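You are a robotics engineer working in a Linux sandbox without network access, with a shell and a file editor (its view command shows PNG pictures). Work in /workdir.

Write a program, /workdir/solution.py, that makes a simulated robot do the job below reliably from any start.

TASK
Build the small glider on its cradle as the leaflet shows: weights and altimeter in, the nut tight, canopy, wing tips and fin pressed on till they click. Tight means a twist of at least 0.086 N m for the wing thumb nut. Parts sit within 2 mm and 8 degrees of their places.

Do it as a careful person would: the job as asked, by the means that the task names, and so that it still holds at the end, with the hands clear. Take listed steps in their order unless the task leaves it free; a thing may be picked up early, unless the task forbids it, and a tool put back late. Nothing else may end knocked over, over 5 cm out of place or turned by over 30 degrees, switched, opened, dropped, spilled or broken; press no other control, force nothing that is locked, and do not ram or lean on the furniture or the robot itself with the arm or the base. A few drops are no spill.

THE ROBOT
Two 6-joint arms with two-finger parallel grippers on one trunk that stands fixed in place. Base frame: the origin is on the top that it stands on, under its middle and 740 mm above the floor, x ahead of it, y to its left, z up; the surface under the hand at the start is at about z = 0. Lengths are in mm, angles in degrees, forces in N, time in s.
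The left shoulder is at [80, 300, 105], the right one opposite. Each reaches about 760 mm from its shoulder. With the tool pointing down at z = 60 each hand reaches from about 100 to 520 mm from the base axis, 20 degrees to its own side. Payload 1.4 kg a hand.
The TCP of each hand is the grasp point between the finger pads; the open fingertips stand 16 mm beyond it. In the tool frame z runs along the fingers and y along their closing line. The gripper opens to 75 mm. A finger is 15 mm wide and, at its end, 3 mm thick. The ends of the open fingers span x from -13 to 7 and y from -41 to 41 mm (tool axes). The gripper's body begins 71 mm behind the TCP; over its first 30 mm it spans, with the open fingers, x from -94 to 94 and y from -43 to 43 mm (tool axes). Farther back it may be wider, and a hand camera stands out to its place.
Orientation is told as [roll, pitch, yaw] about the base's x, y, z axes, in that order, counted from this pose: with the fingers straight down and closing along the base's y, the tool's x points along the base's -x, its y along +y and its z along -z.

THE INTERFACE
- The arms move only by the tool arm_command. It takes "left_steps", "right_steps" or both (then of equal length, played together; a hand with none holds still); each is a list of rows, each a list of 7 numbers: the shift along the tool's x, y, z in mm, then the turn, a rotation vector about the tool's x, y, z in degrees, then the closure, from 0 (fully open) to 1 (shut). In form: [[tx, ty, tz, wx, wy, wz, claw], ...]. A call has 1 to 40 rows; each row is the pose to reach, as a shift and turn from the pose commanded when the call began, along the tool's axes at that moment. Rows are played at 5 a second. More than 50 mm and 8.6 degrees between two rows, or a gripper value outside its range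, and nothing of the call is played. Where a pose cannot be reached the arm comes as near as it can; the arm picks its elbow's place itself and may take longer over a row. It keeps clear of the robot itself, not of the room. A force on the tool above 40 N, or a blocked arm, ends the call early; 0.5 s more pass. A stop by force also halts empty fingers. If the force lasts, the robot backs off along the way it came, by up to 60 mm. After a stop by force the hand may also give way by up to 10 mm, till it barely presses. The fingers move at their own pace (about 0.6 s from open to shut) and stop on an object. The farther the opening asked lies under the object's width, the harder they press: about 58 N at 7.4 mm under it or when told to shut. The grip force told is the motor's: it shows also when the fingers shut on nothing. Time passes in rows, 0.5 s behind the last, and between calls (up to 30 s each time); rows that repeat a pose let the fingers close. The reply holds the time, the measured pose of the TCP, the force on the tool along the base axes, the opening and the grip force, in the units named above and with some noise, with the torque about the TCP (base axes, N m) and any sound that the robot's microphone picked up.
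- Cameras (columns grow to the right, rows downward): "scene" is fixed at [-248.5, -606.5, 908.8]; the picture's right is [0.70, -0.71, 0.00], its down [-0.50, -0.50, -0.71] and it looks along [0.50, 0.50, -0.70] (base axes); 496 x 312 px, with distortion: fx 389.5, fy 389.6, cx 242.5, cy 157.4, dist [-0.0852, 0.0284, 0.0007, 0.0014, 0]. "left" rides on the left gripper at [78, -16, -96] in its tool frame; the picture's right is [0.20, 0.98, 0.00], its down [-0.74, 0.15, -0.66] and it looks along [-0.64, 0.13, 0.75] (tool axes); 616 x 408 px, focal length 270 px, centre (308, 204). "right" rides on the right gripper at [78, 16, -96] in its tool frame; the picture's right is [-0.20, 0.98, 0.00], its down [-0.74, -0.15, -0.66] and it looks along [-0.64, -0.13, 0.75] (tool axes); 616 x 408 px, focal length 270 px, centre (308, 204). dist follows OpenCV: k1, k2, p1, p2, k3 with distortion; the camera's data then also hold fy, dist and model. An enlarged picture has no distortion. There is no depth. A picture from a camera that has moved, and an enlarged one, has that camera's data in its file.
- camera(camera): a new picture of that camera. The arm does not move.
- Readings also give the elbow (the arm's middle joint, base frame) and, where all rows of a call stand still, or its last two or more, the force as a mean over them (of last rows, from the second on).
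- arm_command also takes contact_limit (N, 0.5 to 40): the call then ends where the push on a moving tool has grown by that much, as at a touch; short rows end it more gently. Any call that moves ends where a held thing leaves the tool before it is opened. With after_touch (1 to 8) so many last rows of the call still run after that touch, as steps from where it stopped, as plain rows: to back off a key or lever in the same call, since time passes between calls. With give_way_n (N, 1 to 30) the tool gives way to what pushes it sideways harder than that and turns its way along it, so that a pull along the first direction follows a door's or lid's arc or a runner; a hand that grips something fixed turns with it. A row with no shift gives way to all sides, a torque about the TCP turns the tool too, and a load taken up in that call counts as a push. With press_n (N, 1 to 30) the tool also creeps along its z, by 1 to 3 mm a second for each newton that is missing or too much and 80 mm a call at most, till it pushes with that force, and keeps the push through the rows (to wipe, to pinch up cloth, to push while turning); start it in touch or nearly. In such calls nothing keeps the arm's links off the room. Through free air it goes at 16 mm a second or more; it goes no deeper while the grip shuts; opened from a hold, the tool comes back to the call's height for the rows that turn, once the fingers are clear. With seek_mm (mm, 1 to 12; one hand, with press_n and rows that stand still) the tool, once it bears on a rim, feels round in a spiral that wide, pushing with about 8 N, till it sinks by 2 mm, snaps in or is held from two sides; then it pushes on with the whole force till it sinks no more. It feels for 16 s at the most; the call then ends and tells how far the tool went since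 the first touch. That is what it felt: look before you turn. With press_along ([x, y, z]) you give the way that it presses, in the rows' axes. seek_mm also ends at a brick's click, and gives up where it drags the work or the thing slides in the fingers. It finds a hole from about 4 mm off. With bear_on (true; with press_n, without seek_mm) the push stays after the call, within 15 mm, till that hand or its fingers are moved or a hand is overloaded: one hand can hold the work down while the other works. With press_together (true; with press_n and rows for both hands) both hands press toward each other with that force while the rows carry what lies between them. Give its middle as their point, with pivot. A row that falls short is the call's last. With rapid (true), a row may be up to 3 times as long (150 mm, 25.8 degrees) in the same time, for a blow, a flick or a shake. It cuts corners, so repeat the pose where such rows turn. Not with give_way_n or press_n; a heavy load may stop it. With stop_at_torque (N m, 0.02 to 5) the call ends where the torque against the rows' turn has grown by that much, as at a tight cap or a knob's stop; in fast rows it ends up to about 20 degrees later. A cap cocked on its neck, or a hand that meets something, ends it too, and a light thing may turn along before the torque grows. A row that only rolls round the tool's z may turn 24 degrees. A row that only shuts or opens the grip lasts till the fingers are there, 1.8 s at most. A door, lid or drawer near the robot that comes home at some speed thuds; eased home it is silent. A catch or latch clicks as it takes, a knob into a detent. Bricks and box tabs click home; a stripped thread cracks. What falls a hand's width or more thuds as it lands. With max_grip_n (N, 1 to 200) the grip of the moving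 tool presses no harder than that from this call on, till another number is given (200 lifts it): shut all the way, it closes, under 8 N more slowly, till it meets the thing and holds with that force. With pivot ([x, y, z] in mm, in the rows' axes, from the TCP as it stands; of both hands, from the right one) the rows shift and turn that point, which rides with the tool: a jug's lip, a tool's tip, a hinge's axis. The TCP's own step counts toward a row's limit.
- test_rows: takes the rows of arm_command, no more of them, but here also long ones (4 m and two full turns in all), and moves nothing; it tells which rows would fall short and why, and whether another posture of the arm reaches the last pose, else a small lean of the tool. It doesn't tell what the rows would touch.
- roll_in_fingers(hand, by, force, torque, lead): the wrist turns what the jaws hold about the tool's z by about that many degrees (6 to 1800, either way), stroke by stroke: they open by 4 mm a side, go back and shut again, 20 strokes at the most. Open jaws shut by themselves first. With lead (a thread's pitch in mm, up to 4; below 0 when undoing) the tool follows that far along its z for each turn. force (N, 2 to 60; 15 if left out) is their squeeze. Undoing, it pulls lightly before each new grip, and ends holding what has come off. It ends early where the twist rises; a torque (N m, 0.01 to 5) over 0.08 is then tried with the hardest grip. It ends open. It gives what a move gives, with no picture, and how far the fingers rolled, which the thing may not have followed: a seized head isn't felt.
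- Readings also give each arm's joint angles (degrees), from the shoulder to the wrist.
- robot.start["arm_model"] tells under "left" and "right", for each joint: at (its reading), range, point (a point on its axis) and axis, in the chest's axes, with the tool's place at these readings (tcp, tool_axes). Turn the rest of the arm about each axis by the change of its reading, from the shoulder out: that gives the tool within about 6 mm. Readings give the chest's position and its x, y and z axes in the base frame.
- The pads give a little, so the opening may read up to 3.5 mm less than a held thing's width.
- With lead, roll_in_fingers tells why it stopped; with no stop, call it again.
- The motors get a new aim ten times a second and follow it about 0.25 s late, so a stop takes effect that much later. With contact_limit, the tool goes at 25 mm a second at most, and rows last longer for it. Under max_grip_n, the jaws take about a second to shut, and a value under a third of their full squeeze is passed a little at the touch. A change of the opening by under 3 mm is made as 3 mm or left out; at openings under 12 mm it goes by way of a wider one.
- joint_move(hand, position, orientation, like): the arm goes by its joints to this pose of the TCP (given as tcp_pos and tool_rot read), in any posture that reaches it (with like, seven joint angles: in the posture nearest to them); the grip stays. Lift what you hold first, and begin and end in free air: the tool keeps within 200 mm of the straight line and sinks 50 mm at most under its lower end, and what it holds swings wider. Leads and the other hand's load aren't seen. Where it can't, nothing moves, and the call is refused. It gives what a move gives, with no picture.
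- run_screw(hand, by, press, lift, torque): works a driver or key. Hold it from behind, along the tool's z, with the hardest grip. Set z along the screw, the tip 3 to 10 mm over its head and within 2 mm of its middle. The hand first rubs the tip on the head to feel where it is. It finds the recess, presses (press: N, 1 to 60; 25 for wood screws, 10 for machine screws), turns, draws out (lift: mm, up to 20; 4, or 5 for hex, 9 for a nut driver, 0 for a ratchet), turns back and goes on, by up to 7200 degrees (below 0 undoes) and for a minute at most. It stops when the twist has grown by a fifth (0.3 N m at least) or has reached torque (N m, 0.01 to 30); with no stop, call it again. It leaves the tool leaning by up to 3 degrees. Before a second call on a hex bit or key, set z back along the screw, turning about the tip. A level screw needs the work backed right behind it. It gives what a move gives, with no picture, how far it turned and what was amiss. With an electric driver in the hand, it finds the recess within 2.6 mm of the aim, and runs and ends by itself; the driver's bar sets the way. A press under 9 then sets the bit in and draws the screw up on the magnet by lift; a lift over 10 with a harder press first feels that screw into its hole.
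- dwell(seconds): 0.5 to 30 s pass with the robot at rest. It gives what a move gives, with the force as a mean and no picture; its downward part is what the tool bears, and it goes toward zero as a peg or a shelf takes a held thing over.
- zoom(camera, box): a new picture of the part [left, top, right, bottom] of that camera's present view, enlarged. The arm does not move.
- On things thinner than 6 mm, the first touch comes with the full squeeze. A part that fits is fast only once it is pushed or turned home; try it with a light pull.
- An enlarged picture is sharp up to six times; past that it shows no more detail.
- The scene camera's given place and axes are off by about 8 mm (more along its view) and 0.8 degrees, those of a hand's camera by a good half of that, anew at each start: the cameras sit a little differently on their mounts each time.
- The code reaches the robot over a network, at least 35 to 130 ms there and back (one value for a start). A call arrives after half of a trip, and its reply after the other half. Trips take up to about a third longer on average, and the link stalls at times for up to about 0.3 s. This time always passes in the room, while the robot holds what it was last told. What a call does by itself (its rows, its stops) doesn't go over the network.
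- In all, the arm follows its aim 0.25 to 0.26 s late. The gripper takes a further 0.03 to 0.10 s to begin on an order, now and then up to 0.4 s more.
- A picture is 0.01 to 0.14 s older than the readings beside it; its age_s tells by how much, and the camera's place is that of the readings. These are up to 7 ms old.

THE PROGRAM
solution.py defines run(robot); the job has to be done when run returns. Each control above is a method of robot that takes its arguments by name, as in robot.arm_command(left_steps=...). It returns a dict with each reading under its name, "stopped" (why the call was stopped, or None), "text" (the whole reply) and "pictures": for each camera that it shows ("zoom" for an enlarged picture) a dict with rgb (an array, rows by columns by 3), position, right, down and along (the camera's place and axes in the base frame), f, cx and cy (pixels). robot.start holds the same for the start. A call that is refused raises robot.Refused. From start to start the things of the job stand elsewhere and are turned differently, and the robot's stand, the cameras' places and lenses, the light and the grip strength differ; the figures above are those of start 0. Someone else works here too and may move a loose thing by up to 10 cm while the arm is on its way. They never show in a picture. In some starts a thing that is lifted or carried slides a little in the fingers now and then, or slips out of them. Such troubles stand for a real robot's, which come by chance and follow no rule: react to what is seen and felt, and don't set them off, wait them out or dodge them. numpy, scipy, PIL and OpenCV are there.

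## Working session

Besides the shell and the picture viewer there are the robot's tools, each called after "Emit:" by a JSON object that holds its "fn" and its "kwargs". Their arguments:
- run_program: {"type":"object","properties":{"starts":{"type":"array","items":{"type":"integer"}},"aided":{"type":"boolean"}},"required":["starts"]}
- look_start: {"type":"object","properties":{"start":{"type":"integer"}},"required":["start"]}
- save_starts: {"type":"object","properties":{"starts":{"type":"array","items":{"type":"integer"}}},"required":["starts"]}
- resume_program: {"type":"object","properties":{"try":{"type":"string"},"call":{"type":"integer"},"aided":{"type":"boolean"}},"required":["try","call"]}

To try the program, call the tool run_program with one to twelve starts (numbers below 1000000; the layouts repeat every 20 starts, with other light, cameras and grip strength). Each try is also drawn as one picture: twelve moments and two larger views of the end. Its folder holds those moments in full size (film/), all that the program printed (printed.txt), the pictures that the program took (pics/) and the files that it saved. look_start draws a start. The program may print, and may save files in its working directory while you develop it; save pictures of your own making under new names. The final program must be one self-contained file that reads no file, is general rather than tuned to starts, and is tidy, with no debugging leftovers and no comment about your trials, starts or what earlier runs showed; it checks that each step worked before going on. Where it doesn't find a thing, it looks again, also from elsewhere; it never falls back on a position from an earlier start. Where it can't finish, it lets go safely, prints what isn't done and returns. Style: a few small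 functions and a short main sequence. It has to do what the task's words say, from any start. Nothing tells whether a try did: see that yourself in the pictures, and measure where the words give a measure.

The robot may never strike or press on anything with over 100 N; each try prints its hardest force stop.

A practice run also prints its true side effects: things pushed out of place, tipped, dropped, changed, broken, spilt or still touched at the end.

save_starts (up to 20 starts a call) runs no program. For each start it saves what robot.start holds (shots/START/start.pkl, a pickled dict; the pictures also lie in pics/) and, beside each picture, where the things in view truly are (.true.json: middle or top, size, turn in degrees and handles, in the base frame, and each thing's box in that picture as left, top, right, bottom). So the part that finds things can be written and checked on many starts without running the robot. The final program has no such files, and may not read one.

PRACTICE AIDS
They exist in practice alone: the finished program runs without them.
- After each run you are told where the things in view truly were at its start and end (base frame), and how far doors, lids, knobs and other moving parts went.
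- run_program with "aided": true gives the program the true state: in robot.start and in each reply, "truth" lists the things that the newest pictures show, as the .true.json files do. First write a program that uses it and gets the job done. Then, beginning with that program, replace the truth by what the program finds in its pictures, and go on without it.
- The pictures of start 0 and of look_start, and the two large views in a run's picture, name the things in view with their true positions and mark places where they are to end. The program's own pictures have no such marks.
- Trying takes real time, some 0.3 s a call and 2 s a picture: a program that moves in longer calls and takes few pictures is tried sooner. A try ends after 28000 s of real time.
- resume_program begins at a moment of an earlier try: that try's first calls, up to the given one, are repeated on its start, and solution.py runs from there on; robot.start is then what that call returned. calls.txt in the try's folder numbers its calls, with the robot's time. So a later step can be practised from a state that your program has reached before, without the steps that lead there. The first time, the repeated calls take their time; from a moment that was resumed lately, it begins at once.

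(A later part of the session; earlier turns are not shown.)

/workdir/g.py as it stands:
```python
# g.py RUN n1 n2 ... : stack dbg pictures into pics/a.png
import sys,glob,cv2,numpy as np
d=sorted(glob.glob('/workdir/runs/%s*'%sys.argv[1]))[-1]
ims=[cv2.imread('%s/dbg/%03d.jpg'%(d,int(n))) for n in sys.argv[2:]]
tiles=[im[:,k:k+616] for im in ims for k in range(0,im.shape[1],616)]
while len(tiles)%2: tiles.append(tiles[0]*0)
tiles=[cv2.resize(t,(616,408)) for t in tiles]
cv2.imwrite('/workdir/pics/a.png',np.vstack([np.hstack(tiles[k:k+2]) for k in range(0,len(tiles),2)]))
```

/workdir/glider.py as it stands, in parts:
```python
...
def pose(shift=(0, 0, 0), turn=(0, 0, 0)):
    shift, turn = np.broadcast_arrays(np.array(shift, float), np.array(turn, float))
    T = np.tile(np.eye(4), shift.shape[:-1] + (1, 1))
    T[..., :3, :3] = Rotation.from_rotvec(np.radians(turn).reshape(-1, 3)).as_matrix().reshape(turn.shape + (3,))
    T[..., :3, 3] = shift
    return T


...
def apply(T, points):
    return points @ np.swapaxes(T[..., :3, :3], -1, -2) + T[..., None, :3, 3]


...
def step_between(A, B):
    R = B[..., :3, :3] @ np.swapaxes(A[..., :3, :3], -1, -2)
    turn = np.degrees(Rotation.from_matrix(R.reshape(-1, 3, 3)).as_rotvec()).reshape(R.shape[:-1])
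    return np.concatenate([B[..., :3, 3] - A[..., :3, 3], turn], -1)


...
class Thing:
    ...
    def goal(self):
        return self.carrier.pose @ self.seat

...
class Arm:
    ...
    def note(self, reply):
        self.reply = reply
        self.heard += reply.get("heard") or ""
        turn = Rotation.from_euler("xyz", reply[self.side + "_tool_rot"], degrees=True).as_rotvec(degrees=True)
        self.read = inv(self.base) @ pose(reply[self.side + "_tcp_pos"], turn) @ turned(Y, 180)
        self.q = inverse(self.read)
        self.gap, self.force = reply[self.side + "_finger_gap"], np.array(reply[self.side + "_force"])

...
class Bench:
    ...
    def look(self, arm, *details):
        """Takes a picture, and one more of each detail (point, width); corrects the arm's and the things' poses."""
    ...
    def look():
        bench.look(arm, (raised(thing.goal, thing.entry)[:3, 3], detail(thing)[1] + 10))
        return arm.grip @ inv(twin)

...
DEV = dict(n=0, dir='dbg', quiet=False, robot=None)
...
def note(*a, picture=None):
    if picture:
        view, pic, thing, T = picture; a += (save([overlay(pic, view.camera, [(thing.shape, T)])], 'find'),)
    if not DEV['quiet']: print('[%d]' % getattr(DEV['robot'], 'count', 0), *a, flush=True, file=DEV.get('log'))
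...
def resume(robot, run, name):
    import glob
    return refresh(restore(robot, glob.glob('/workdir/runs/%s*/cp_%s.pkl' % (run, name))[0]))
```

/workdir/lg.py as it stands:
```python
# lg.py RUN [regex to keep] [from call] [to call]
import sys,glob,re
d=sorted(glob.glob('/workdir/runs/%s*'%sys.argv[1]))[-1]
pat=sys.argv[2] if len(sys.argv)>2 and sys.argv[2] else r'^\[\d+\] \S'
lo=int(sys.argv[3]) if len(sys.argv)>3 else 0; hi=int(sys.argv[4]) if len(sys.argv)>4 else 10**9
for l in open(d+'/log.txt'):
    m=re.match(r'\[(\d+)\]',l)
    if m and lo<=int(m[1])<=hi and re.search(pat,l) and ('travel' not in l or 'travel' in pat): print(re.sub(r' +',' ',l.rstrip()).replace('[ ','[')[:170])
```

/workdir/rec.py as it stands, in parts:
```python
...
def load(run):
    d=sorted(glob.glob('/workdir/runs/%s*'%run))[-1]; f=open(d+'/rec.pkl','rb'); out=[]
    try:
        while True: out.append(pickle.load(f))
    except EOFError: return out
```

```bash
cd /workdir; python lg.py 029 '.' 586 623; grep -n "look" runs/029*/log.txt | sed -n '18,26p' | cut -c1-40
```

```text
[586] gap 47.4 48
[589] look #107 r trust 0.93 [0.2 -0.4 0.6 -0.1 0. -0. ] tailp:1.00/352 grip [-0.4 -0.4 0.1 -0.3 -0.3 0.1]
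[589] CHECKPOINT held9_0
[589] seat [(np.float64(9.5), 0), (np.float64(9.5), 3), (np.float64(inf), 6), (np.float64(inf), 9)]
[592] look #108 r trust 0.94 [-0.2 1.3 -0.1 0.1 -0. 0.1] tailp:1.00/316 grip [0.2 -0. -0.3 0.2 0.2 0.2]
[592] hover 0 [1.76 -0.87 -0.01 1.34 -2.9 0.18] above 25.0 lead [-0.1 -0.5 -0.08 0.03 -0.19 0.05]
[593] hover 1 [1.26 0.2 -0. 0.03 -0.12 0.05] above -2.3 lead [-0.11 -0.48 -0.29 0.09 -0.19 0.01]
[594] hover 2 [0.34 -0.18 -0. -0.11 -0.09 -0.11] above 2.6 lead [-0.1 -0.36 -0.27 0.04 -0.13 0.05]
[596] look #109 r trust 0.91 [0.7 -0.7 -0.5 -0. 0. -0.1] tailp:0.99/340 grip [-0.1 0. 0.2 0.1 -0.1 -0.2]
[596] hover 0 [-0.24 -0.04 -0. -0.08 0.09 -0.17] above 1.8 lead [-0.1 -0.36 -0.27 0.04 -0.13 0.05]
[596] dip above 11.9 [-0.6 -0.2 -11.9 -0.4 1.1 -0.2] [-1.6 -0.2 -0.1] [-0.09 -0.19 -0.23 -0.03 -0.03 0.12]
[597] dip above 9.1 [-1.2 0.3 -9.1 -0.4 1. -0. ] [-0.1 -0.2 0.2] [-0.02 1.11 -0.76 0.53 -0.02 0.04]
[598] dip above 4.6 [-0.4 -0.1 -4.6 -0.2 0.3 -0. ] [0.3 -0.1 2.3] [-0.09 1.57 -0.64 0.36 -0.04 -0.05]
[599] dip above 4.1 [-0.2 -0.5 -4.1 -0.2 0.3 -0.2] [-2.5 -1.2 2.1] [-0.12 1.91 -0.42 0.15 0.02 0.1 ]
[600] sink above 9.6 push 0.0 [-0.5 -0.3 -9.6 -0.2 -0.1 -0.1] [-5.8 -1.8 2.4] [-0.06 1.87 0.41 -0.49 0.13 0.05]
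[601] sink above 10.4 push 0.0 [-0. -1.9 -10.4 -1.1 0.2 0.3] [0.4 -1.3 5.1] [-0.01 1.27 -0.03 0.03 0.75 -0.49]
[602] sink above 9.9 push 2.5 [-0. -0.5 -9.9 -0.6 -0. 0.2] [-2.4 0. 1.9] [0.02 1.75 0.21 0.8 1.49 -0.18]
[603] sink above 9.2 push 5.0 [0.3 -0.9 -9.2 -0.1 -0.2 0.2] [2.8 1.1 5.4] [-0.19 2.32 1.4 0.84 2.07 -0.37]
[604] sink above 8.0 push 7.5 [-0.3 1. -8. -0.3 -0.2 0.7] [2.8 1. 9.3] [0.1 3.54 1.14 2.03 3.25 -0.64]
[605] sink above 7.1 push 10.0 [0.5 0. -7.1 -0.3 -0.4 0.8] [0.9 -1.7 10.8] [0. 4.5 1.54 2.76 4.42 -0.91]
[607] look #110 r trust 0.91 [0.8 -0.1 3.4 0.5 -0.1 -0.1] tailp:0.97/335 grip [-0.1 -0. 0.1 0.1 -0.1 -0.1]
[607] insert [0.53 0.42 12.67 0.93 0.04 -0.71]
[610] look #111 r trust 0.92 [-0.2 -1.1 -3.1 -0.5 0. -0. ] tailp:1.00/339 grip [-0. -0. 0. -0. 0. 0.]
[610] hover 0 [-0.1 0.6 -0. -0.39 -1.58 1.09] above 3.9 lead [-0.1 0.64 -0.27 0.04 -0.13 0.05]
[610] dip above 14.1 [-0.5 0.4 -14.1 -0.8 -0.4 1.1] [0.7 -0.1 -0.5] [-0.06 0.91 -0.93 0.74 0.2 -0.34]
[611] dip above 6.3 [-0.5 1.3 -6.3 -0.5 -1.3 1. ] [-4. -1.1 -0.9] [0.05 1.48 -0.68 0.44 0.28 -0.08]
[612] dip above 5.9 [-0.6 1. -5.9 -0.4 -1.4 0.9] [-2.5 -1.1 2.2] [0.01 1.84 -0.07 0.01 0.24 -0.07]
[613] dip above 5.2 [-0.4 0.3 -5.2 -0.4 -1.4 1. ] [1.3 -1.4 5.3] [-0.08 2.56 -0.3 0.28 0.21 -0.19]
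[614] sink above 10.4 push 0.0 [-1.2 1. -10.4 -0.3 -1.7 1. ] [-1.2 -1.2 5.4] [0.04 2.53 0.68 -0.45 0.24 -0.08]
[615] sink above 9.5 push 0.0 [-0.5 -0.1 -9.5 -1.2 -0.5 0.5] [3.9 0.4 6.6] [0.3 1.63 0.75 -0.71 1.07 -0.46]
[616] sink above 7.9 push 2.5 [-0.5 0.2 -7.9 -0.7 -0.2 0.1] [0.9 -0.6 6.5] [0.16 2.52 0.34 0.66 1.67 -0.02]
[617] sink above 7.5 push 1.5 [-0.5 -0.2 -7.5 -0.5 -0.1 0.1] [-2.1 -0.7 4.9] [0.05 2.08 0.64 0. 1. -0.02]
[618] sink above 5.0 push 4.0 [0. 0.1 -5. -0.2 -0.2 0.1] [-6.4 -2. 5.8] [-0.03 2.99 0.73 0.89 1.76 -0.07]
[619] sink above 5.5 push 3.0 [-0.5 0.4 -5.5 -0.4 -0.1 0.1] [-3.1 -1.5 6. ] [0.09 2.6 1.17 0.07 1.53 0.06]
[620] sink above 4.5 push 5.5 [-0.2 0.9 -4.5 -0.3 0.2 0. ] [-3.1 -2.2 7.1] [0.08 3.95 0.58 1.53 2.42 0.15]
[622] look #112 r trust 0.72 [0.4 0.6 2.7 0.3 -0.2 0. ] fusel:0.62/213 wing:0.20/60 green:0.12/45 tailp:0.97/338 grip [0. 0. 0. 0.1 -0. -0.1]
[622] insert [1.07 -1.66 7.61 1.08 -0.26 -0.1 ]
106:[557]  look #103 r trust 0.95 [ 0.4 
114:[566]  look #104 r trust 0.93 [-0.5 
119:[570]  look #105 r trust 0.96 [ 0.5 
126:[577]  look #106 r trust 0.97 [-1.1 
138:[589]  look #107 r trust 0.93 [ 0.2 
142:[592]  look #108 r trust 0.94 [-0.2 
146:[596]  look #109 r trust 0.91 [ 0.7 
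158:[607]  look #110 r trust 0.91 [ 0.8 
160:[610]  look #111 r trust 0.92 [-0.2 
```

```bash
cd /workdir; python g.py 029 109 110 112
```

```text
(no output)
```

View /workdir/pics/a.png

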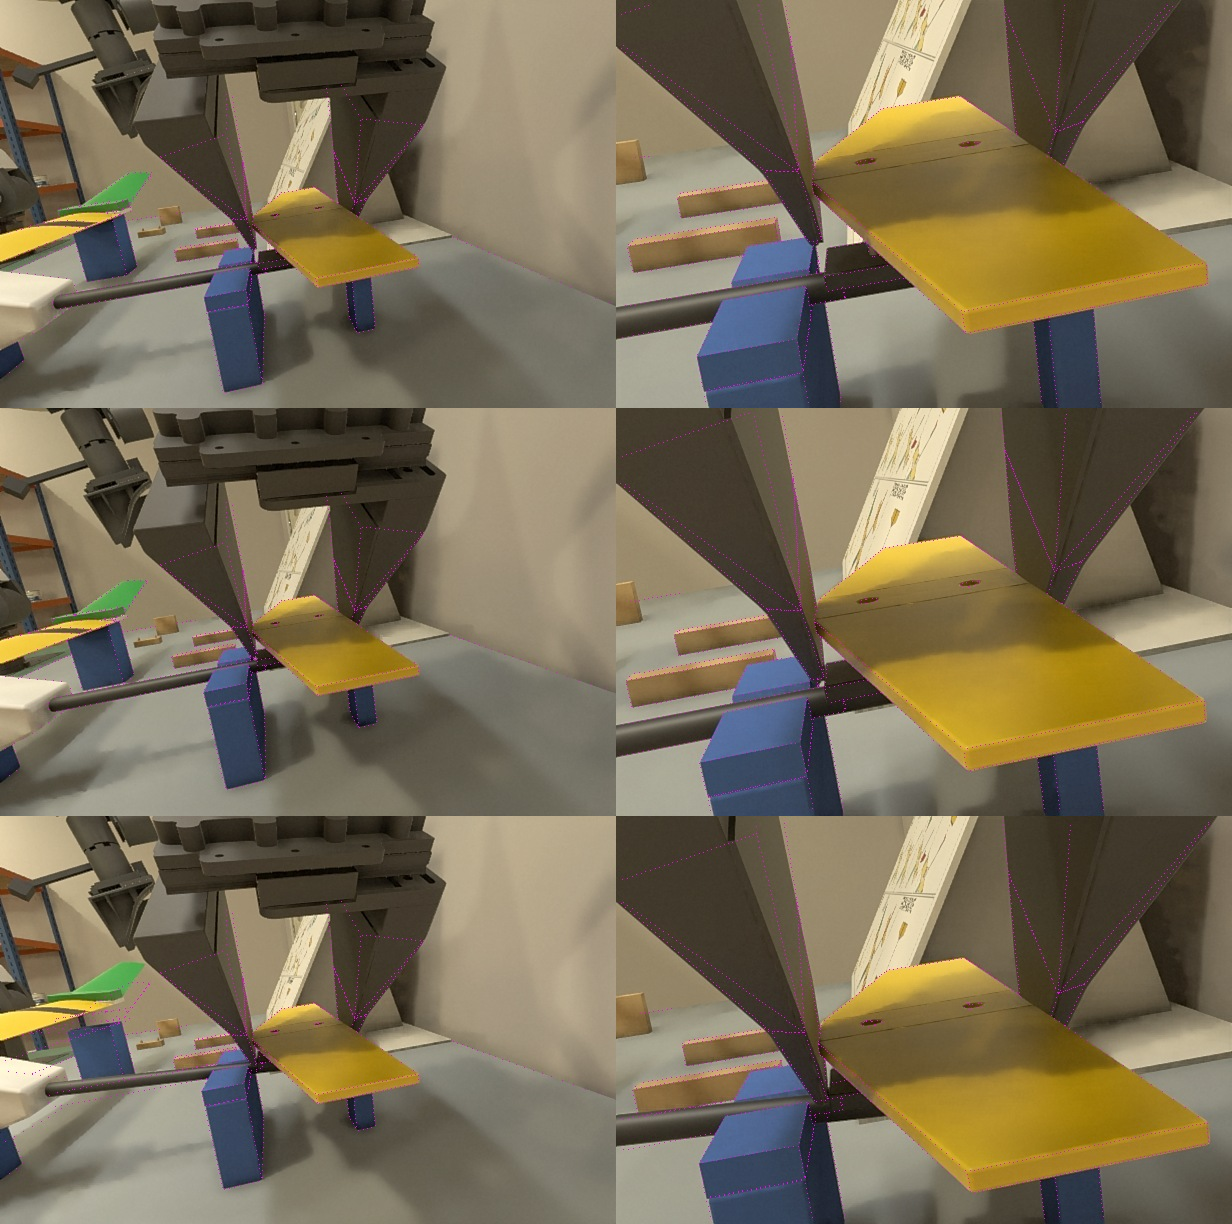

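```bash
cd /workdir; cat > rp.py <<'E'
# offline replay: bench,robot=replay(run,checkpoint,first_call_of_run)
from glider import *
import glider, glob, rec
class Replay:
    def __init__(s,calls,count): s.calls=calls; s.count=count; s.start={}
    def __getattr__(s,name):
        def call(**kw):
            n,k,r=s.calls.pop(0); s.count+=1
            assert n==name,(n,name,s.count); s.kw=k
            return r
        return call
def replay(run,cp,first):
    data=rec.load(run)[1:]
    robot=Replay(data,0); bench=resume(robot,run,cp); robot.calls=data[robot.count-first:]
    DEV['robot']=robot; DEV['dir']='/workdir/pics/rp'
    return bench,robot
def advance(bench,robot):
    "plays recorded moves up to the next picture; returns the arm that takes it"
    while robot.calls[0][0]!='camera':
        n,k,r=robot.calls.pop(0); robot.count+=1
        for a in bench.arms:
            if a.side+'_steps' in k or k.get('hand')==a.side: a.note(r)
    return bench.arms[robot.calls[0][1]['camera']=='right']
def relook(bench,robot):
    arm=advance(bench,robot); n=0
    while robot.calls[1+n][0]=='zoom': n+=1
    return arm,bench.look(arm,*[(np.zeros(3),50)]*n)
E
cat > t.py <<'E'
from rp import *
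bench,robot=replay('029','done8',459)
fus=bench.fixtures[2]; tp=bench.parts[9]
print('fus',step_between(pose(),fus.pose),'tp',step_between(pose(),tp.pose))
for k in range(2):
    arm,v=relook(bench,robot); print('fus',step_between(pose(),fus.pose),'tp',step_between(pose(),tp.pose))
bench,robot=replay('029','held9_0',459)
fus=bench.fixtures[2]; tp=bench.parts[9]
print('tool in plate',step_between(pose(),inv(bench.arms[1].grip)), apply(inv(bench.arms[1].grip),np.array([[-6.5,24,16],[5.3,24,16],[-6.5,-24,16],[5.3,-24,16]])))
for k in range(8):
    arm,v=relook(bench,robot); print('   fus',step_between(pose(),fus.pose),'seat',tp.goal[:3,3],'tp',tp.pose[:3,3], 'cam',v.camera[:3,3])
E
python t.py; python - <<'E'
import json
for t in json.load(open('/workdir/shots/0/pics/000_scene.true.json'))['things']:
    if 'tail' in t['name'] or 'fin' in t['name'] or 'fusel' in t['name']: print(t)
E
```

```text
fus [ 0.51 -0.21 -0.12  0.29  0.04 -0.03] tp [ 60.42 220.28  22.65  -0.06  -0.21   0.17]
[570]  look #105 r trust 0.96 [ 0.5 -2.8 -0.7  0.4  0.2  0. ]  
fus [ 0.51 -0.21 -0.12  0.29  0.04 -0.03] tp [ 60.19 221.35  22.63  -0.21  -0.15   0.1 ]
[577]  look #106 r trust 0.97 [-1.1  1.7 -0.1  0.  -0.   0.2]  
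fus [ 0.51 -0.21 -0.12  0.29  0.04 -0.03] tp [ 60.22 220.5   22.84  -0.01  -0.02   0.1 ]
tool in plate [  -0.41  -14.64    4.75 -104.83  105.63   37.2 ] [[-24.43   0.5   -3.48]
 [-24.55  -8.73 -10.83]
 [ 23.56   0.31  -3.98]
 [ 23.45  -8.92 -11.32]]
[592]  look #108 r trust 0.94 [-0.2  1.3 -0.1  0.1 -0.   0.1] tailp:1.00/316 grip [ 0.2 -0.  -0.3  0.2  0.2  0.2]
   fus [ 0.65  0.51 -0.22  0.11 -0.1   0.05] seat [156.14   0.54  60.76] tp [155.04   1.74 103.26] cam [ 143.29 -141.4   137.44]
[596]  look #109 r trust 0.91 [ 0.7 -0.7 -0.5 -0.   0.  -0.1] tailp:0.99/340 grip [-0.1  0.   0.2  0.1 -0.1 -0.2]
   fus [ 0.88  0.41 -0.17  0.22 -0.18  0.02] seat [156.29   0.22  61.02] tp [156.91   0.43  80.42] cam [ 145.59 -143.24  113.31]
[607]  look #110 r trust 0.91 [ 0.8 -0.1  3.4  0.5 -0.1 -0.1] tailp:0.97/335 grip [-0.1 -0.   0.1  0.1 -0.1 -0.1]
   fus [ 0.6   0.38 -0.34  0.22 -0.05 -0.12] seat [156.15  -0.17  60.5 ] tp [156.68   0.26  73.17] cam [ 143.44 -143.55  105.26]
[610]  look #111 r trust 0.92 [-0.2 -1.1 -3.1 -0.5  0.  -0. ] tailp:1.00/339 grip [-0. -0.  0. -0.  0.  0.]
   fus [ 0.5   0.55 -0.25  0.2  -0.21 -0.03] seat [155.87   0.26  61.02] tp [156.42  -0.15  82.66] cam [ 142.56 -143.91  114.96]
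[622]  look #112 r trust 0.72 [ 0.4  0.6  2.7  0.3 -0.2  0. ] fusel:0.62/213 wing:0.20/60 green:0.12/45 tailp:0.97/338 grip [ 0.   0.   0.   0.1 -0.  -0.1]
   fus [ 0.23  1.16  0.36 -0.23 -0.41  0.09] seat [155.39   1.64  62.18] tp [156.46  -0.02  69.79] cam [ 144.84 -143.85  102.59]
[625]  look #113 r trust 0.91 [-0.6  0.2 -2.4 -0.3  0.2  0.1] tailp:1.00/342 grip [ 0.  -0.  -0.  -0.1  0.   0.1]
   fus [ 0.77  0.6  -0.34  0.   -0.22 -0.05] seat [156.13   0.45  60.96] tp [154.82  -0.57  79.09] cam [ 143.47 -144.28  112.45]
[633]  look #114 r trust 0.91 [-0.  -0.1 -0.2 -0.  -0.  -0. ] tailp:0.98/338 grip [-0.  0. -0.  0. -0. -0.]
   fus [ 0.28  0.46 -0.33  0.14 -0.28 -0.11] seat [155.59   0.01  61.12] tp [155.91   0.28  77.39] cam [ 144.26 -143.21  111.52]
[639]  look #115 r trust 0.92 [ 0.5 -0.7  0.2 -0.  -0.  -0.1] tailp:0.98/338 grip [ 0.  0.  0.  0. -0. -0.]
   fus [ 0.22  0.71 -0.22  0.06 -0.18 -0.2 ] seat [155.62   0.1   60.97] tp [156.66  -0.55  76.81] cam [ 144.93 -144.05  110.89]
{'name': 'tailplane', 'centre': [423.0, 170.0, 25.0], 'size': [160.0, 48.0, 3.0], 'yaw': -90.0, 'tilt': 0, 'foot_top_z': [23.0, 26.0], 'box': [198, 118, 235, 144]}
{'name': 'orange fin', 'centre': [231.0, -320.0, 53.0], 'size': [13.0, 53.0, 68.0], 'yaw': -90.0, 'tilt': 0, 'foot_top_z': [19.0, 87.0], 'box': [279, 233, 297, 261]}
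{'name': 'white fuselage', 'centre': [363.0, -50.0, 65.0], 'size': [28.0, 360.0, 61.0], 'yaw': -90.0, 'tilt': 0, 'foot_top_z': [34.0, 95.0], 'box': [202, 155, 263, 204]}
```

```bash
cd /workdir; ls; wc -l src/*
```

```text
__pycache__
arm0.py
ba.pkl
ba.py
ba2.py
build.py
dev.py
e.py
ed.py
fr.py
g.py
glider.py
kin.py
lg.py
model0.py
old
pf.py
pics
rec.py
rect.py
rp.py
runs
sheet.py
shots
show.py
solution.py
src
start0
t.py
tab.py
tplan.py
vis.py
  201 src/a_geom.py
  210 src/b_kit.py
  173 src/c_pic.py
  168 src/d_arm.py
  186 src/e_see.py
  131 src/f_plan.py
  119 src/g_move.py
  230 src/h_skills.py
   31 src/i_main.py
   71 src/z_dev.py
 1520 total
```

```bash
cd /workdir; cat src/a_geom.py src/b_kit.py
```

```text
"""Builds the small glider on its cradle, guided by the two hand cameras.

Lengths are in mm and angles in degrees. Poses are 4x4 matrices in the frame of the rigging board: its origin lies on
the table under the middle of the fuselage, x runs to the tail and z up. A step is a shift and a rotation vector.
"""
import itertools
from dataclasses import dataclass

import cv2
import numpy as np
from numpy.linalg import inv, norm
from scipy.spatial import ConvexHull
from scipy.spatial.transform import Rotation

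X, Y, Z = np.eye(3)
STILL = np.zeros(6)


class Setback(Exception):
    """Something did not go as planned; the step has to be taken up again."""


# ------------------------------------------------------------------------------------------------------------- poses

def unit(v):
    return v / np.maximum(norm(v, axis=-1, keepdims=True), 1e-12)


def pose(shift=(0, 0, 0), turn=(0, 0, 0)):
    shift, turn = np.broadcast_arrays(np.array(shift, float), np.array(turn, float))
    T = np.tile(np.eye(4), shift.shape[:-1] + (1, 1))
    T[..., :3, :3] = Rotation.from_rotvec(np.radians(turn).reshape(-1, 3)).as_matrix().reshape(turn.shape + (3,))
    T[..., :3, 3] = shift
    return T


def turned(axis, angle):
    return pose(turn=np.multiply.outer(angle, axis))


def frame(origin, x, y, z):
    T = pose(origin)
    T[:3, :3] = Rotation.from_matrix(np.transpose([x, y, z])).as_matrix()
    return T


def raised(T, height):
    return pose(np.multiply.outer(height, Z)) @ T


def apply(T, points):
    return points @ np.swapaxes(T[..., :3, :3], -1, -2) + T[..., None, :3, 3]


def nudged(T, step):
    """The pose after a step along the outer axes, turned about its own origin."""
    out = pose(turn=step[..., 3:]) @ T
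    out[..., :3, 3] = T[..., :3, 3] + step[..., :3]
    return out


def step_between(A, B):
    R = B[..., :3, :3] @ np.swapaxes(A[..., :3, :3], -1, -2)
    turn = np.degrees(Rotation.from_matrix(R.reshape(-1, 3, 3)).as_rotvec()).reshape(R.shape[:-1])
    return np.concatenate([B[..., :3, 3] - A[..., :3, 3], turn], -1)


def spread(shift, turn):
    return np.repeat([shift, turn], 3).astype(float)


# ------------------------------------------------------------------------------------------------------------ shapes

HUES = dict(red=(0, 13, 0.4), orange=(19, 13, 0.5), brass=(62, 34, 0.3), tan=(33, 16, 0.25), yellow=(50, 14, 0.4),
            green=(120, 25, 0.3), teal=(176, 16, 0.25), blue=(220, 22, 0.3))  # hue, half width, least saturation
COLOURS = ["line", "plain", "printed", "dark", *HUES]


class Solid:
    """The convex hull of some points, grown by a fillet. Only the edges of exact solids are matched in pictures."""

    def __init__(self, points, colour, fillet=0.0, exact=True):
        self.points, self.colour, self.fillet = np.array(points, float), colour, fillet
        hull = ConvexHull(self.points)
        normals = hull.equations[:, :3]
        self.planes = np.unique(hull.equations.round(5), axis=0) - [0, 0, 0, fillet]
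        self.edges = [(*np.delete(face, k), normals[i], normals[j])
                      for i, face in enumerate(hull.simplices) for k, j in enumerate(hull.neighbors[i])
                      if i < j and normals[i] @ normals[j] < 0.99995]
        self.exact = exact
        self.low, self.high = self.points.min(0) - fillet, self.points.max(0) + fillet
        self.corners = self.points + 0.8 * fillet * np.sign(self.points - (self.low + self.high) / 2)
        self.faces = hull.simplices

    def skin(self, spacing):
        """Points all over the surface."""
        points = [self.corners]
        for face in self.corners[self.faces]:
            n = int(np.ptp(face, axis=0).max() / spacing) + 1
            points.append(np.array([(i, j, n - i - j) for i in range(n + 1) for j in range(n + 1 - i)]) @ face / n)
        points = np.vstack(points)
        return points[np.unique((points / spacing).round(), axis=0, return_index=True)[1]]


class Mark:
    """A line on an upper face: the rim of a hole or a change of colour."""
    colour, fillet, exact, planes = "line", 0.0, True, None

    def __init__(self, points, closed=True):
        self.points = np.array(points, float)
        self.edges = [(i, (i + 1) % len(points), Z, Z) for i in range(len(points) - (not closed))]


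class Shape:
    def __init__(self, pieces):
        rows = [(p.points[a], p.points[b], n, m, p.fillet, COLOURS.index(p.colour), p.exact)
                for p in pieces for a, b, n, m in p.edges]
        self.a, self.b, self.n1, self.n2, self.fillet, self.colour, self.exact = map(np.array, zip(*rows))
        self.crease = (((self.n1 * self.n2).sum(1) < 0.8) & (self.fillet < 0.9)) | (self.colour == 0)
        self.solids = [p for p in pieces if p.planes is not None]
        self.corners = np.vstack([p.corners for p in self.solids])
        self.low, self.high = self.corners.min(0), self.corners.max(0)
        self.middle = (self.low + self.high) / 2

    def skin(self, spacing):
        return np.vstack([solid.skin(spacing) for solid in self.solids])

    def distance(self, points, reach):
        """How far the points lie outside the shape, up to the reach."""
        out = np.full(points.shape[:-1], float(reach))
        near = ((points > self.low - reach) & (points < self.high + reach)).all(-1)
        points, found = points[near], out[near]
        for solid in self.solids if len(points) else ():
            i = np.flatnonzero(((points > solid.low - reach) & (points < solid.high + reach)).all(1))
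            found[i] = np.minimum(found[i], (points[i] @ solid.planes[:, :3].T + solid.planes[:, 3]).max(1))
        out[near] = found
        return out

    def hides(self, eye, points, margin):
        """Which points lie behind the shape, grown by the margin, as seen from the eye."""
        hidden = np.zeros(len(points), bool)
        lengths, rays = norm(points - eye, axis=1), unit(points - eye)
        to = np.array([(p.low + p.high) / 2 for p in self.solids]) - eye
        radii = np.array([norm(p.high - p.low) / 2 for p in self.solids]) + 2 * abs(margin)
        along = rays @ to.T
        near = ((to ** 2).sum(1) - along ** 2 < radii ** 2) & (along - radii < lengths[:, None])
        for k in np.flatnonzero(near.any(0)):
            i, planes = np.flatnonzero(near[:, k] & ~hidden), self.solids[k].planes
            slope = rays[i] @ planes[:, :3].T
            growth = margin - 0.45 * self.solids[k].fillet
            t = -(planes[:, :3] @ eye + planes[:, 3] - growth) / np.where(abs(slope) < 1e-9, 1e-9, slope)
            enter, leave = np.where(slope < 0, t, 0).max(1), np.where(slope < 0, np.inf, t).min(1)
            hidden[i] = enter < np.minimum(leave, lengths[i])
        return hidden

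    def outline(self, eye, spacing):
        """Points along the edges that face the eye, about so many radians apart."""
        a, b = self.a, self.b
        ray = (a + b) / 2 - eye
        facing1, facing2 = -(self.n1 * unit(ray)).sum(1), -(self.n2 * unit(ray)).sum(1)
        rim = (facing1 > 0) != (facing2 > 0)
        mirroring = (self.colour == COLOURS.index("teal")) & (np.maximum(facing1, facing2) < 0.3)
        shown = self.exact & ((rim & ~mirroring) | ((facing1 > 0) & self.crease))
        side = np.cross(b - a, ray)
        count = np.minimum(norm(side, axis=1) / (ray ** 2).sum(1) / spacing, 150) * shown
        total = np.cumsum(count)
        marks = np.arange(0.5, total[-1])
        e = np.searchsorted(total, marks)
        t = (total[e] - marks) / count[e]
        mean, side = unit(self.n1 + self.n2)[e], unit(side)[e]
        side *= np.sign((side * mean).sum(1) + 1e-9)[:, None]
        point = a[e] + t[:, None] * (b - a)[e] + self.fillet[e, None] * np.where(rim[e, None], side, mean)
        return dict(point=point, along=unit(b - a)[e], out=side, colour=self.colour[e], rim=rim[e])


def box(x, y, z, colour, fillet=0.3, exact=True):
    return Solid(list(itertools.product(*[(min(v) + fillet, max(v) - fillet) for v in (x, y, z)])), colour, fillet, exact)


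def ring(x, y, z, radius, count=24):
    angles = np.arange(count) * 2 * np.pi / count
    return np.c_[x + radius * np.cos(angles), y + radius * np.sin(angles), np.full(count, z)]


def drum(height, radius, colour, fillet=0.2):
    return Solid(np.r_[ring(0, 0, fillet, radius - fillet), ring(0, 0, height - fillet, radius - fillet)], colour, fillet)


def pin(x, y, foot, top, radius):
    levels = (foot, radius), (top - 1.1 * radius, radius), (top, 0.45 * radius)
    return Solid(np.vstack([ring(x, y, z, r, 12) for z, r in levels]), "plain")


def mirrored(points):
    return [(x, side * y, z) for x, y, z in points for side in (1, -1)]


def oblong(x, y, z):
    return Mark([(x[0], y[0], z), (x[1], y[0], z), (x[1], y[1], z), (x[0], y[1], z)])


# ----------------------------------------------------------------------------------------------------------- the kit

BOARD_X, BOARD_Y, BOARD_TOP = (-205, 325), (-470, 530), 9.0


def floor_height(points):
    x, y = points[..., 0], points[..., 1]
    return BOARD_TOP * ((x > BOARD_X[0]) & (x < BOARD_X[1]) & (y > BOARD_Y[0]) & (y < BOARD_Y[1]))


def board_shape():
    pieces = [box((-193.2, -181.1), (-11.9, 11.9), (9, 45.6), "blue"), box((181.4, 192.4), (-7.7, 7.7), (9, 55.7), "blue"),
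              oblong(BOARD_X, BOARD_Y, BOARD_TOP), box((-156, -114), (-275, -265), (9, 19), "tan", exact=False),
              box((-142, -128), (-117, -103), (9, 19), "tan", exact=False)]
    pieces += [box((x - 0.5, x + 0.5), BOARD_Y, (0, BOARD_TOP), "tan", exact=False) for x in BOARD_X]
    pieces += [box(BOARD_X, (y - 0.5, y + 0.5), (0, BOARD_TOP), "tan", exact=False) for y in BOARD_Y]
    for x, floor, top, inner in (((-144.3, -126.2), 34, 47, 15.6), ((-38.9, -20.8), 34, 47, 15.6), ((109.5, 127.7), 51, 58, 5.1)):
        pieces.append(box(x, (-29.85, 29.85), (9, floor), "blue"))
        pieces += [box(x, (side * inner, side * 29.85), (floor, top), "blue") for side in (1, -1)]
    for side, tip in ((1, 330.2), (-1, -345.2)):
        pieces += [box((-59.9, -20.2), (side * 152.1, side * 175.7), (9, 74), "blue"),
                   box((45, 115), -265 + side * np.array([105, 115]), (9, 23), "tan"),
                   box((25, 95), 220 + side * np.array([40, 50]), (9, 23), "tan"),
                   box((-87, -43), (tip - 8, tip + 8), (9, 19), "tan", exact=False),
                   box((-72, -46), tip + side * np.array([70, 78]), (9, 44), "tan", exact=False)]
    return Shape(pieces)


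def leaflet_shape():
    return Shape([Solid([(x, y, z) for y in (105, 525) for x, z in ((130, 9), (322, 9), (255, 276), (235, 276))], "printed", exact=False)])


def mast_shape():
    return Shape([Solid(np.r_[ring(0, 0, 0, radius, 8), ring(0, 0, top, radius, 8)], "dark", exact=False) for radius, top in ((55, 25), (28, 700))])


def fuselage_shape():
    body = [(-70.45, 12.5, 35.5), (-70.45, 12.5, 72.8), (-9.1, 12.5, 72.8), (-12.1, 12.5, 35.5), (28.15, 12.5, 49.35), (28.15, 12.5, 60.1)]
    nose = [(-154.5, 12.5, 35.5), (-154.5, 12.5, 59.5), (-178.5, 4.5, 48.5), (-178.5, 4.5, 44.5)]
    boom = np.r_[ring(54.6, 0, 29.6, 3.35, 16), ring(54.6, 0, 134.6, 3.35, 16)][:, ::-1]
    return Shape([box((-149.65, -76.6), (-10.56, 10.56), (52, 56), "tan", 0.7), oblong((-105.4, -82.8), (-6.2, 6.2), 56),
                  Mark(ring(-137.1, 0, 56, 6.35)), Mark(ring(-119.2, 0, 56, 6.35)),
                  box((-156, -69), (-14, 14), (34, 52), "plain", 1.5, exact=False),
                  Solid(mirrored(body), "plain", 1.5), Solid(mirrored(nose), "plain", 1.5, exact=False), Solid(boom, "dark"),
                  pin(-34, 0, 74.3, 95.25, 2.5), pin(-56, 0, 74.3, 81.35, 2), box((131.65, 180), (-9, 9), (57.1, 60.7), "dark"),
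                  pin(143.6, 0, 60.7, 71.2, 2), pin(167.6, 0, 60.7, 71.2, 2)])


def wing_shape():
    profile = [(-29, 0), (-29, 1.9), (-22, 6.3), (-10, 7.45), (8, 5.95), (29, 0.8), (29, 0)]
    pieces = [box((-29, 29), (-16, 16), (0, 7.35), "plain"), Mark(ring(-16, 0, 7.35, 2.38)), Mark(ring(6, 0, 7.35, 2.87))]
    for side in (1, -1):
        pieces += [Solid([(x, side * y, z) for x, z in profile for y in (16, 155.8)], "yellow"),
                   box((-29, 29), (side * 155.8, side * 180), (0, 4.2), "plain")]
        pieces += [pin(x, side * 168.1, 4.2, 11.4, 2) for x in (-13, 13)]
        pieces += [Mark([(x, side * y, z + 0.05) for x, z in profile[1:-1]], closed=False) for y in (100, 117.8)]
    return Shape(pieces)


def tip_shape(colour, side):
    root = [(-28, 1.75), (27.3, 1.75), (-25, 6.4), (-12, 9.55), (27.3, 2.95)]
    end = [(-8.1, 34), (25.4, 34), (-6.1, 36.85), (1.9, 38.75), (25.4, 35.2)]
    blade = [(x, side * y, z) for y, section in ((11.35, root), (94.9, end)) for x, z in section]
    return Shape([box((-28, 28), (-side * 11.5, side * 11.35), (0, 8.45), colour), Solid(blade, colour),
                  Mark(ring(13, 0, 8.45, 2.33)), Mark(ring(-13, 0, 8.45, 2.33))])


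def tailplane_shape():
    plate = mirrored([(x, y, z) for x, y in ((-24, 9.9), (-4.1, 80), (24, 80)) for z in (0, 2.6)])
    return Shape([Solid(plate, "yellow"), Mark(ring(12, 0, 2.6, 2.3)), Mark(ring(-12, 0, 2.6, 2.3))])


def fin_shape():
    blade = mirrored([(-23.9, 1.43, 8.8), (23.7, 1.43, 8.8), (6.1, 1.43, 67.7), (28.75, 1.43, 67.7)])
    return Shape([box((-24, 24), (-6.5, 6.5), (0, 8.8), "orange"), Solid(blade, "orange")])


def canopy_shape():
    profile = [(-39.15, 1.2), (39.15, 1.2), (-39.15, 8.15), (-34, 14.7), (-23, 17.15), (0, 18.8), (39.15, 19.85)]
    return Shape([Solid(mirrored([(x, 12.4, z) for x, z in profile]), "teal", 1.2)])


def nut_shape():
    wheel = np.vstack([ring(0, 0, z, radius) for z, radius in ((5, 11.15), (11.6, 11.15), (12.1, 10.55))])
    return Shape([Solid(wheel, "orange", 0.9), drum(4.2, 6.95, "orange"), Mark(ring(0, 0, 13, 2.8))])


def weight_shape():
    return Shape([Solid(np.vstack([ring(0, 0, z, r) for z, r in ((0, 4.9), (1, 5.9), (25, 5.9), (26, 4.9))]), "brass")])


def finger_shape(side):
    """A finger in the tool's frame, with its inner face at y = 0."""
    sections = [(16, -6.5, 5.3, 5.3, 2.7), (-13.2, -28.2, 9.2, 7.7, 6), (-50, -58, 1.2, 9.2, 20), (-66, -94, 2, 9.2, 25)]
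    rings = [[(back, 0, z), (front, 0, z), (back, side * thick, z), (outer, side * thick, z)] for z, back, front, outer, thick in sections]
    return Shape([Solid(a + b, "dark", exact=k < 2) for k, (a, b) in enumerate(zip(rings, rings[1:]))])


FINGERS = {side: finger_shape(side) for side in (1, -1)}
HAND_BODY = Shape([box((-94, 10), (-45, 45), (-101, -68), "dark", exact=False),
                   box((-80, -8), (-36, 36), (-215, -101), "dark", exact=False)])


@dataclass
class Grasp:
    tool: np.ndarray  # the tool's pose in the thing's frame
    width: float
    cost: float


def pinches(point, closing, width, most_lean=40, depths=(4,), cost=0.0, approach=-Z):
    """Grasps that reach as far as the point, leaning about the closing line."""
    grasps = []
    for side, lean, depth in itertools.product((1, -1), range(-most_lean, most_lean + 1, 5), depths):
        back = depth * np.cos(np.radians(lean)) + 6 * abs(np.sin(np.radians(lean)))
        place = frame(point - back * approach, np.cross(side * closing, approach), side * closing, approach)
        price = cost + (lean / 25) ** 2 + (max(depths) - depth) / 3
        grasps.append(Grasp(place @ turned(Y, lean) @ pose((0.6, 0, depth - 16)), width, price))
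    return grasps


@dataclass(eq=False)
class Thing:
    name: str
    shape: Shape
    pose: np.ndarray = None
    slack: np.ndarray = None  # how far it may have left that pose, as a step
    colour: str = None
    grasps: list = ()
    twins: np.ndarray = None  # the moves of its own frame that leave it looking the same
    rests: list = ()  # the ways it can lie, as turns from upright
    seat: np.ndarray = None  # its place in the frame of the thing that carries it
    carrier: "Thing" = None
    entry: float = 0.0  # how far above its seat it first meets its hole or pins
    drop: float = 0.0  # how far above its seat it is let go
    aside: float = 0.0  # how far along x it keeps off its place on the way in
    deeper: float = 0.0  # how much lower than planned the fingers try to get
    tilts: tuple = (0,)  # how far its rear edge may be raised on the way in, for the arm to reach
    clicks: bool = False
    sighting: tuple = None  # the last picture in which it was found

    def lying(self, rest, place, yaw):
        """Its pose when it lies on the board or the table with its middle over the place."""
        T = turned(Z, yaw) @ rest @ pose(-self.shape.middle)
        return pose((*place[:2], floor_height(place) - apply(T, self.shape.corners)[:, 2].min())) @ T

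    def yaws(self, rest, step):
        """The turns about the vertical that tell its ways of lying apart."""
        round_thing = len(self.twins) > 8 and abs(rest[2, 2]) > 0.9
        return range(0, 1 if round_thing else 180 if len(self.twins) > 1 else 360, step)

    @property
    def middle(self):
        return apply(self.pose, self.shape.middle[None])[0]

    @property
    def goal(self):
        return self.carrier.pose @ self.seat

    def tilted(self, angle):
        """Its pose over the seat, tilted about its front edge."""
        front = pose(self.shape.low[0] * X)
        return self.goal @ front @ turned(Y, -angle) @ inv(front)


LYING = np.array([1.5, 1.5, 0.15, 0.2, 0.2, 3.0])
MOUNTED = np.array([0.6, 0.6, 0.3, 0.4, 0.2, 0.3])
HELD = spread(0.7, 1.5)


def twins(height, count, flips=True):
    turns = turned(Z, np.arange(count) * 360 / count)
    return np.concatenate([turns, turns @ pose((0, 0, height), 180 * X)]) if flips else turns


def make_kit():
    """The fixtures, and the parts in the leaflet's order. Parts that stand loose have no pose until they are found."""
    fuselage = Thing("fuselage", fuselage_shape(), pose(), MOUNTED)
    fixtures = [Thing("board", board_shape(), pose(), STILL), Thing("leaflet", leaflet_shape(), pose(), STILL), fuselage]
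    upright, on_side, on_end, alone = pose(), turned(X, 90), turned(Y, 90), pose()[None]

    def part(name, colour, shape, grasps, seat, entry, home=None, carrier=fuselage, rests=(upright,), twins=alone, **more):
        home = None if home is None else pose(home)
        return Thing(name, shape, home, LYING, colour, grasps, twins, rests, pose(seat), carrier, entry, **more)

    def weight(name, x):
        grasps = pinches(15 * Z, Y, 12, 55, depths=(4, 1.5))
        return part(name, "brass", weight_shape(), grasps, (x, 0, 40), 16,
                    rests=(upright, on_end), twins=twins(26, 24), drop=5)

    def tip(colour, side, y):
        return part(colour + " wing tip", colour, tip_shape(colour, side), pinches(2 * Z, X, 56, 25),
                    (0, side * 168.1, 4.2), 7.2, (-65.1, y, 19.1), wing, clicks=True)

    altimeter = part("altimeter", "red", Shape([box((-11.1, 11.1), (-5.7, 5.7), (0, 26), "red", 0.7)]),
                     pinches(15 * Z, Y, 11.4, 55) + pinches(15 * Z, X, 22.2, 55, cost=1), (-94.1, 0, 40), 16,
                     rests=(upright, on_side, on_end), twins=twins(26, 2), drop=5)
    canopy = part("canopy", "teal", canopy_shape(), pinches(6 * Z, Y, 27.5), (-113.1, 0, 52), 22, aside=-2, clicks=True)
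    wing = part("wing", "yellow", wing_shape(), pinches(1.2 * Z, X, 58, 30), (-40, 0, 74.3), 21, (80, -265, 23))
    washer = part("washer", "dark", Shape([drum(5.05, 11.05, "dark"), Mark(ring(0, 0, 5.05, 2.85))]),
                  pinches(0.2 * Z, Y, 22, 30), (-34, 0, 81.65), 13.6, (-135.1, -110, 19.05), twins=twins(5.05, 24), drop=2)
    nut = part("nut", "orange", nut_shape(), pinches(3 * Z, Y, 24, 45), (-34, 0, 86.7), 8.5, twins=twins(13, 36, False), drop=4)
    tailplane = part("tailplane", "yellow", tailplane_shape(), pinches(0.3 * Z, X, 48, 45, depths=(1,)),
                     (155.6, 0, 60.7), 10.5, (60, 220, 23), drop=1.5, deeper=2, tilts=(0, 3, 6, 9))
    fin = part("fin", "orange", fin_shape(), pinches(18 * Z, Y, 2.9, 50), (155.6, 0, 63.3), 7.9,
               (-135.1, -269.9, 19), clicks=True)
    return fixtures, [weight("front weight", -137.1), weight("rear weight", -119.2), altimeter, canopy, wing, washer, nut,
                      tip("green", 1, 330.2), tip("red", -1, -345.2), tailplane, fin]
```

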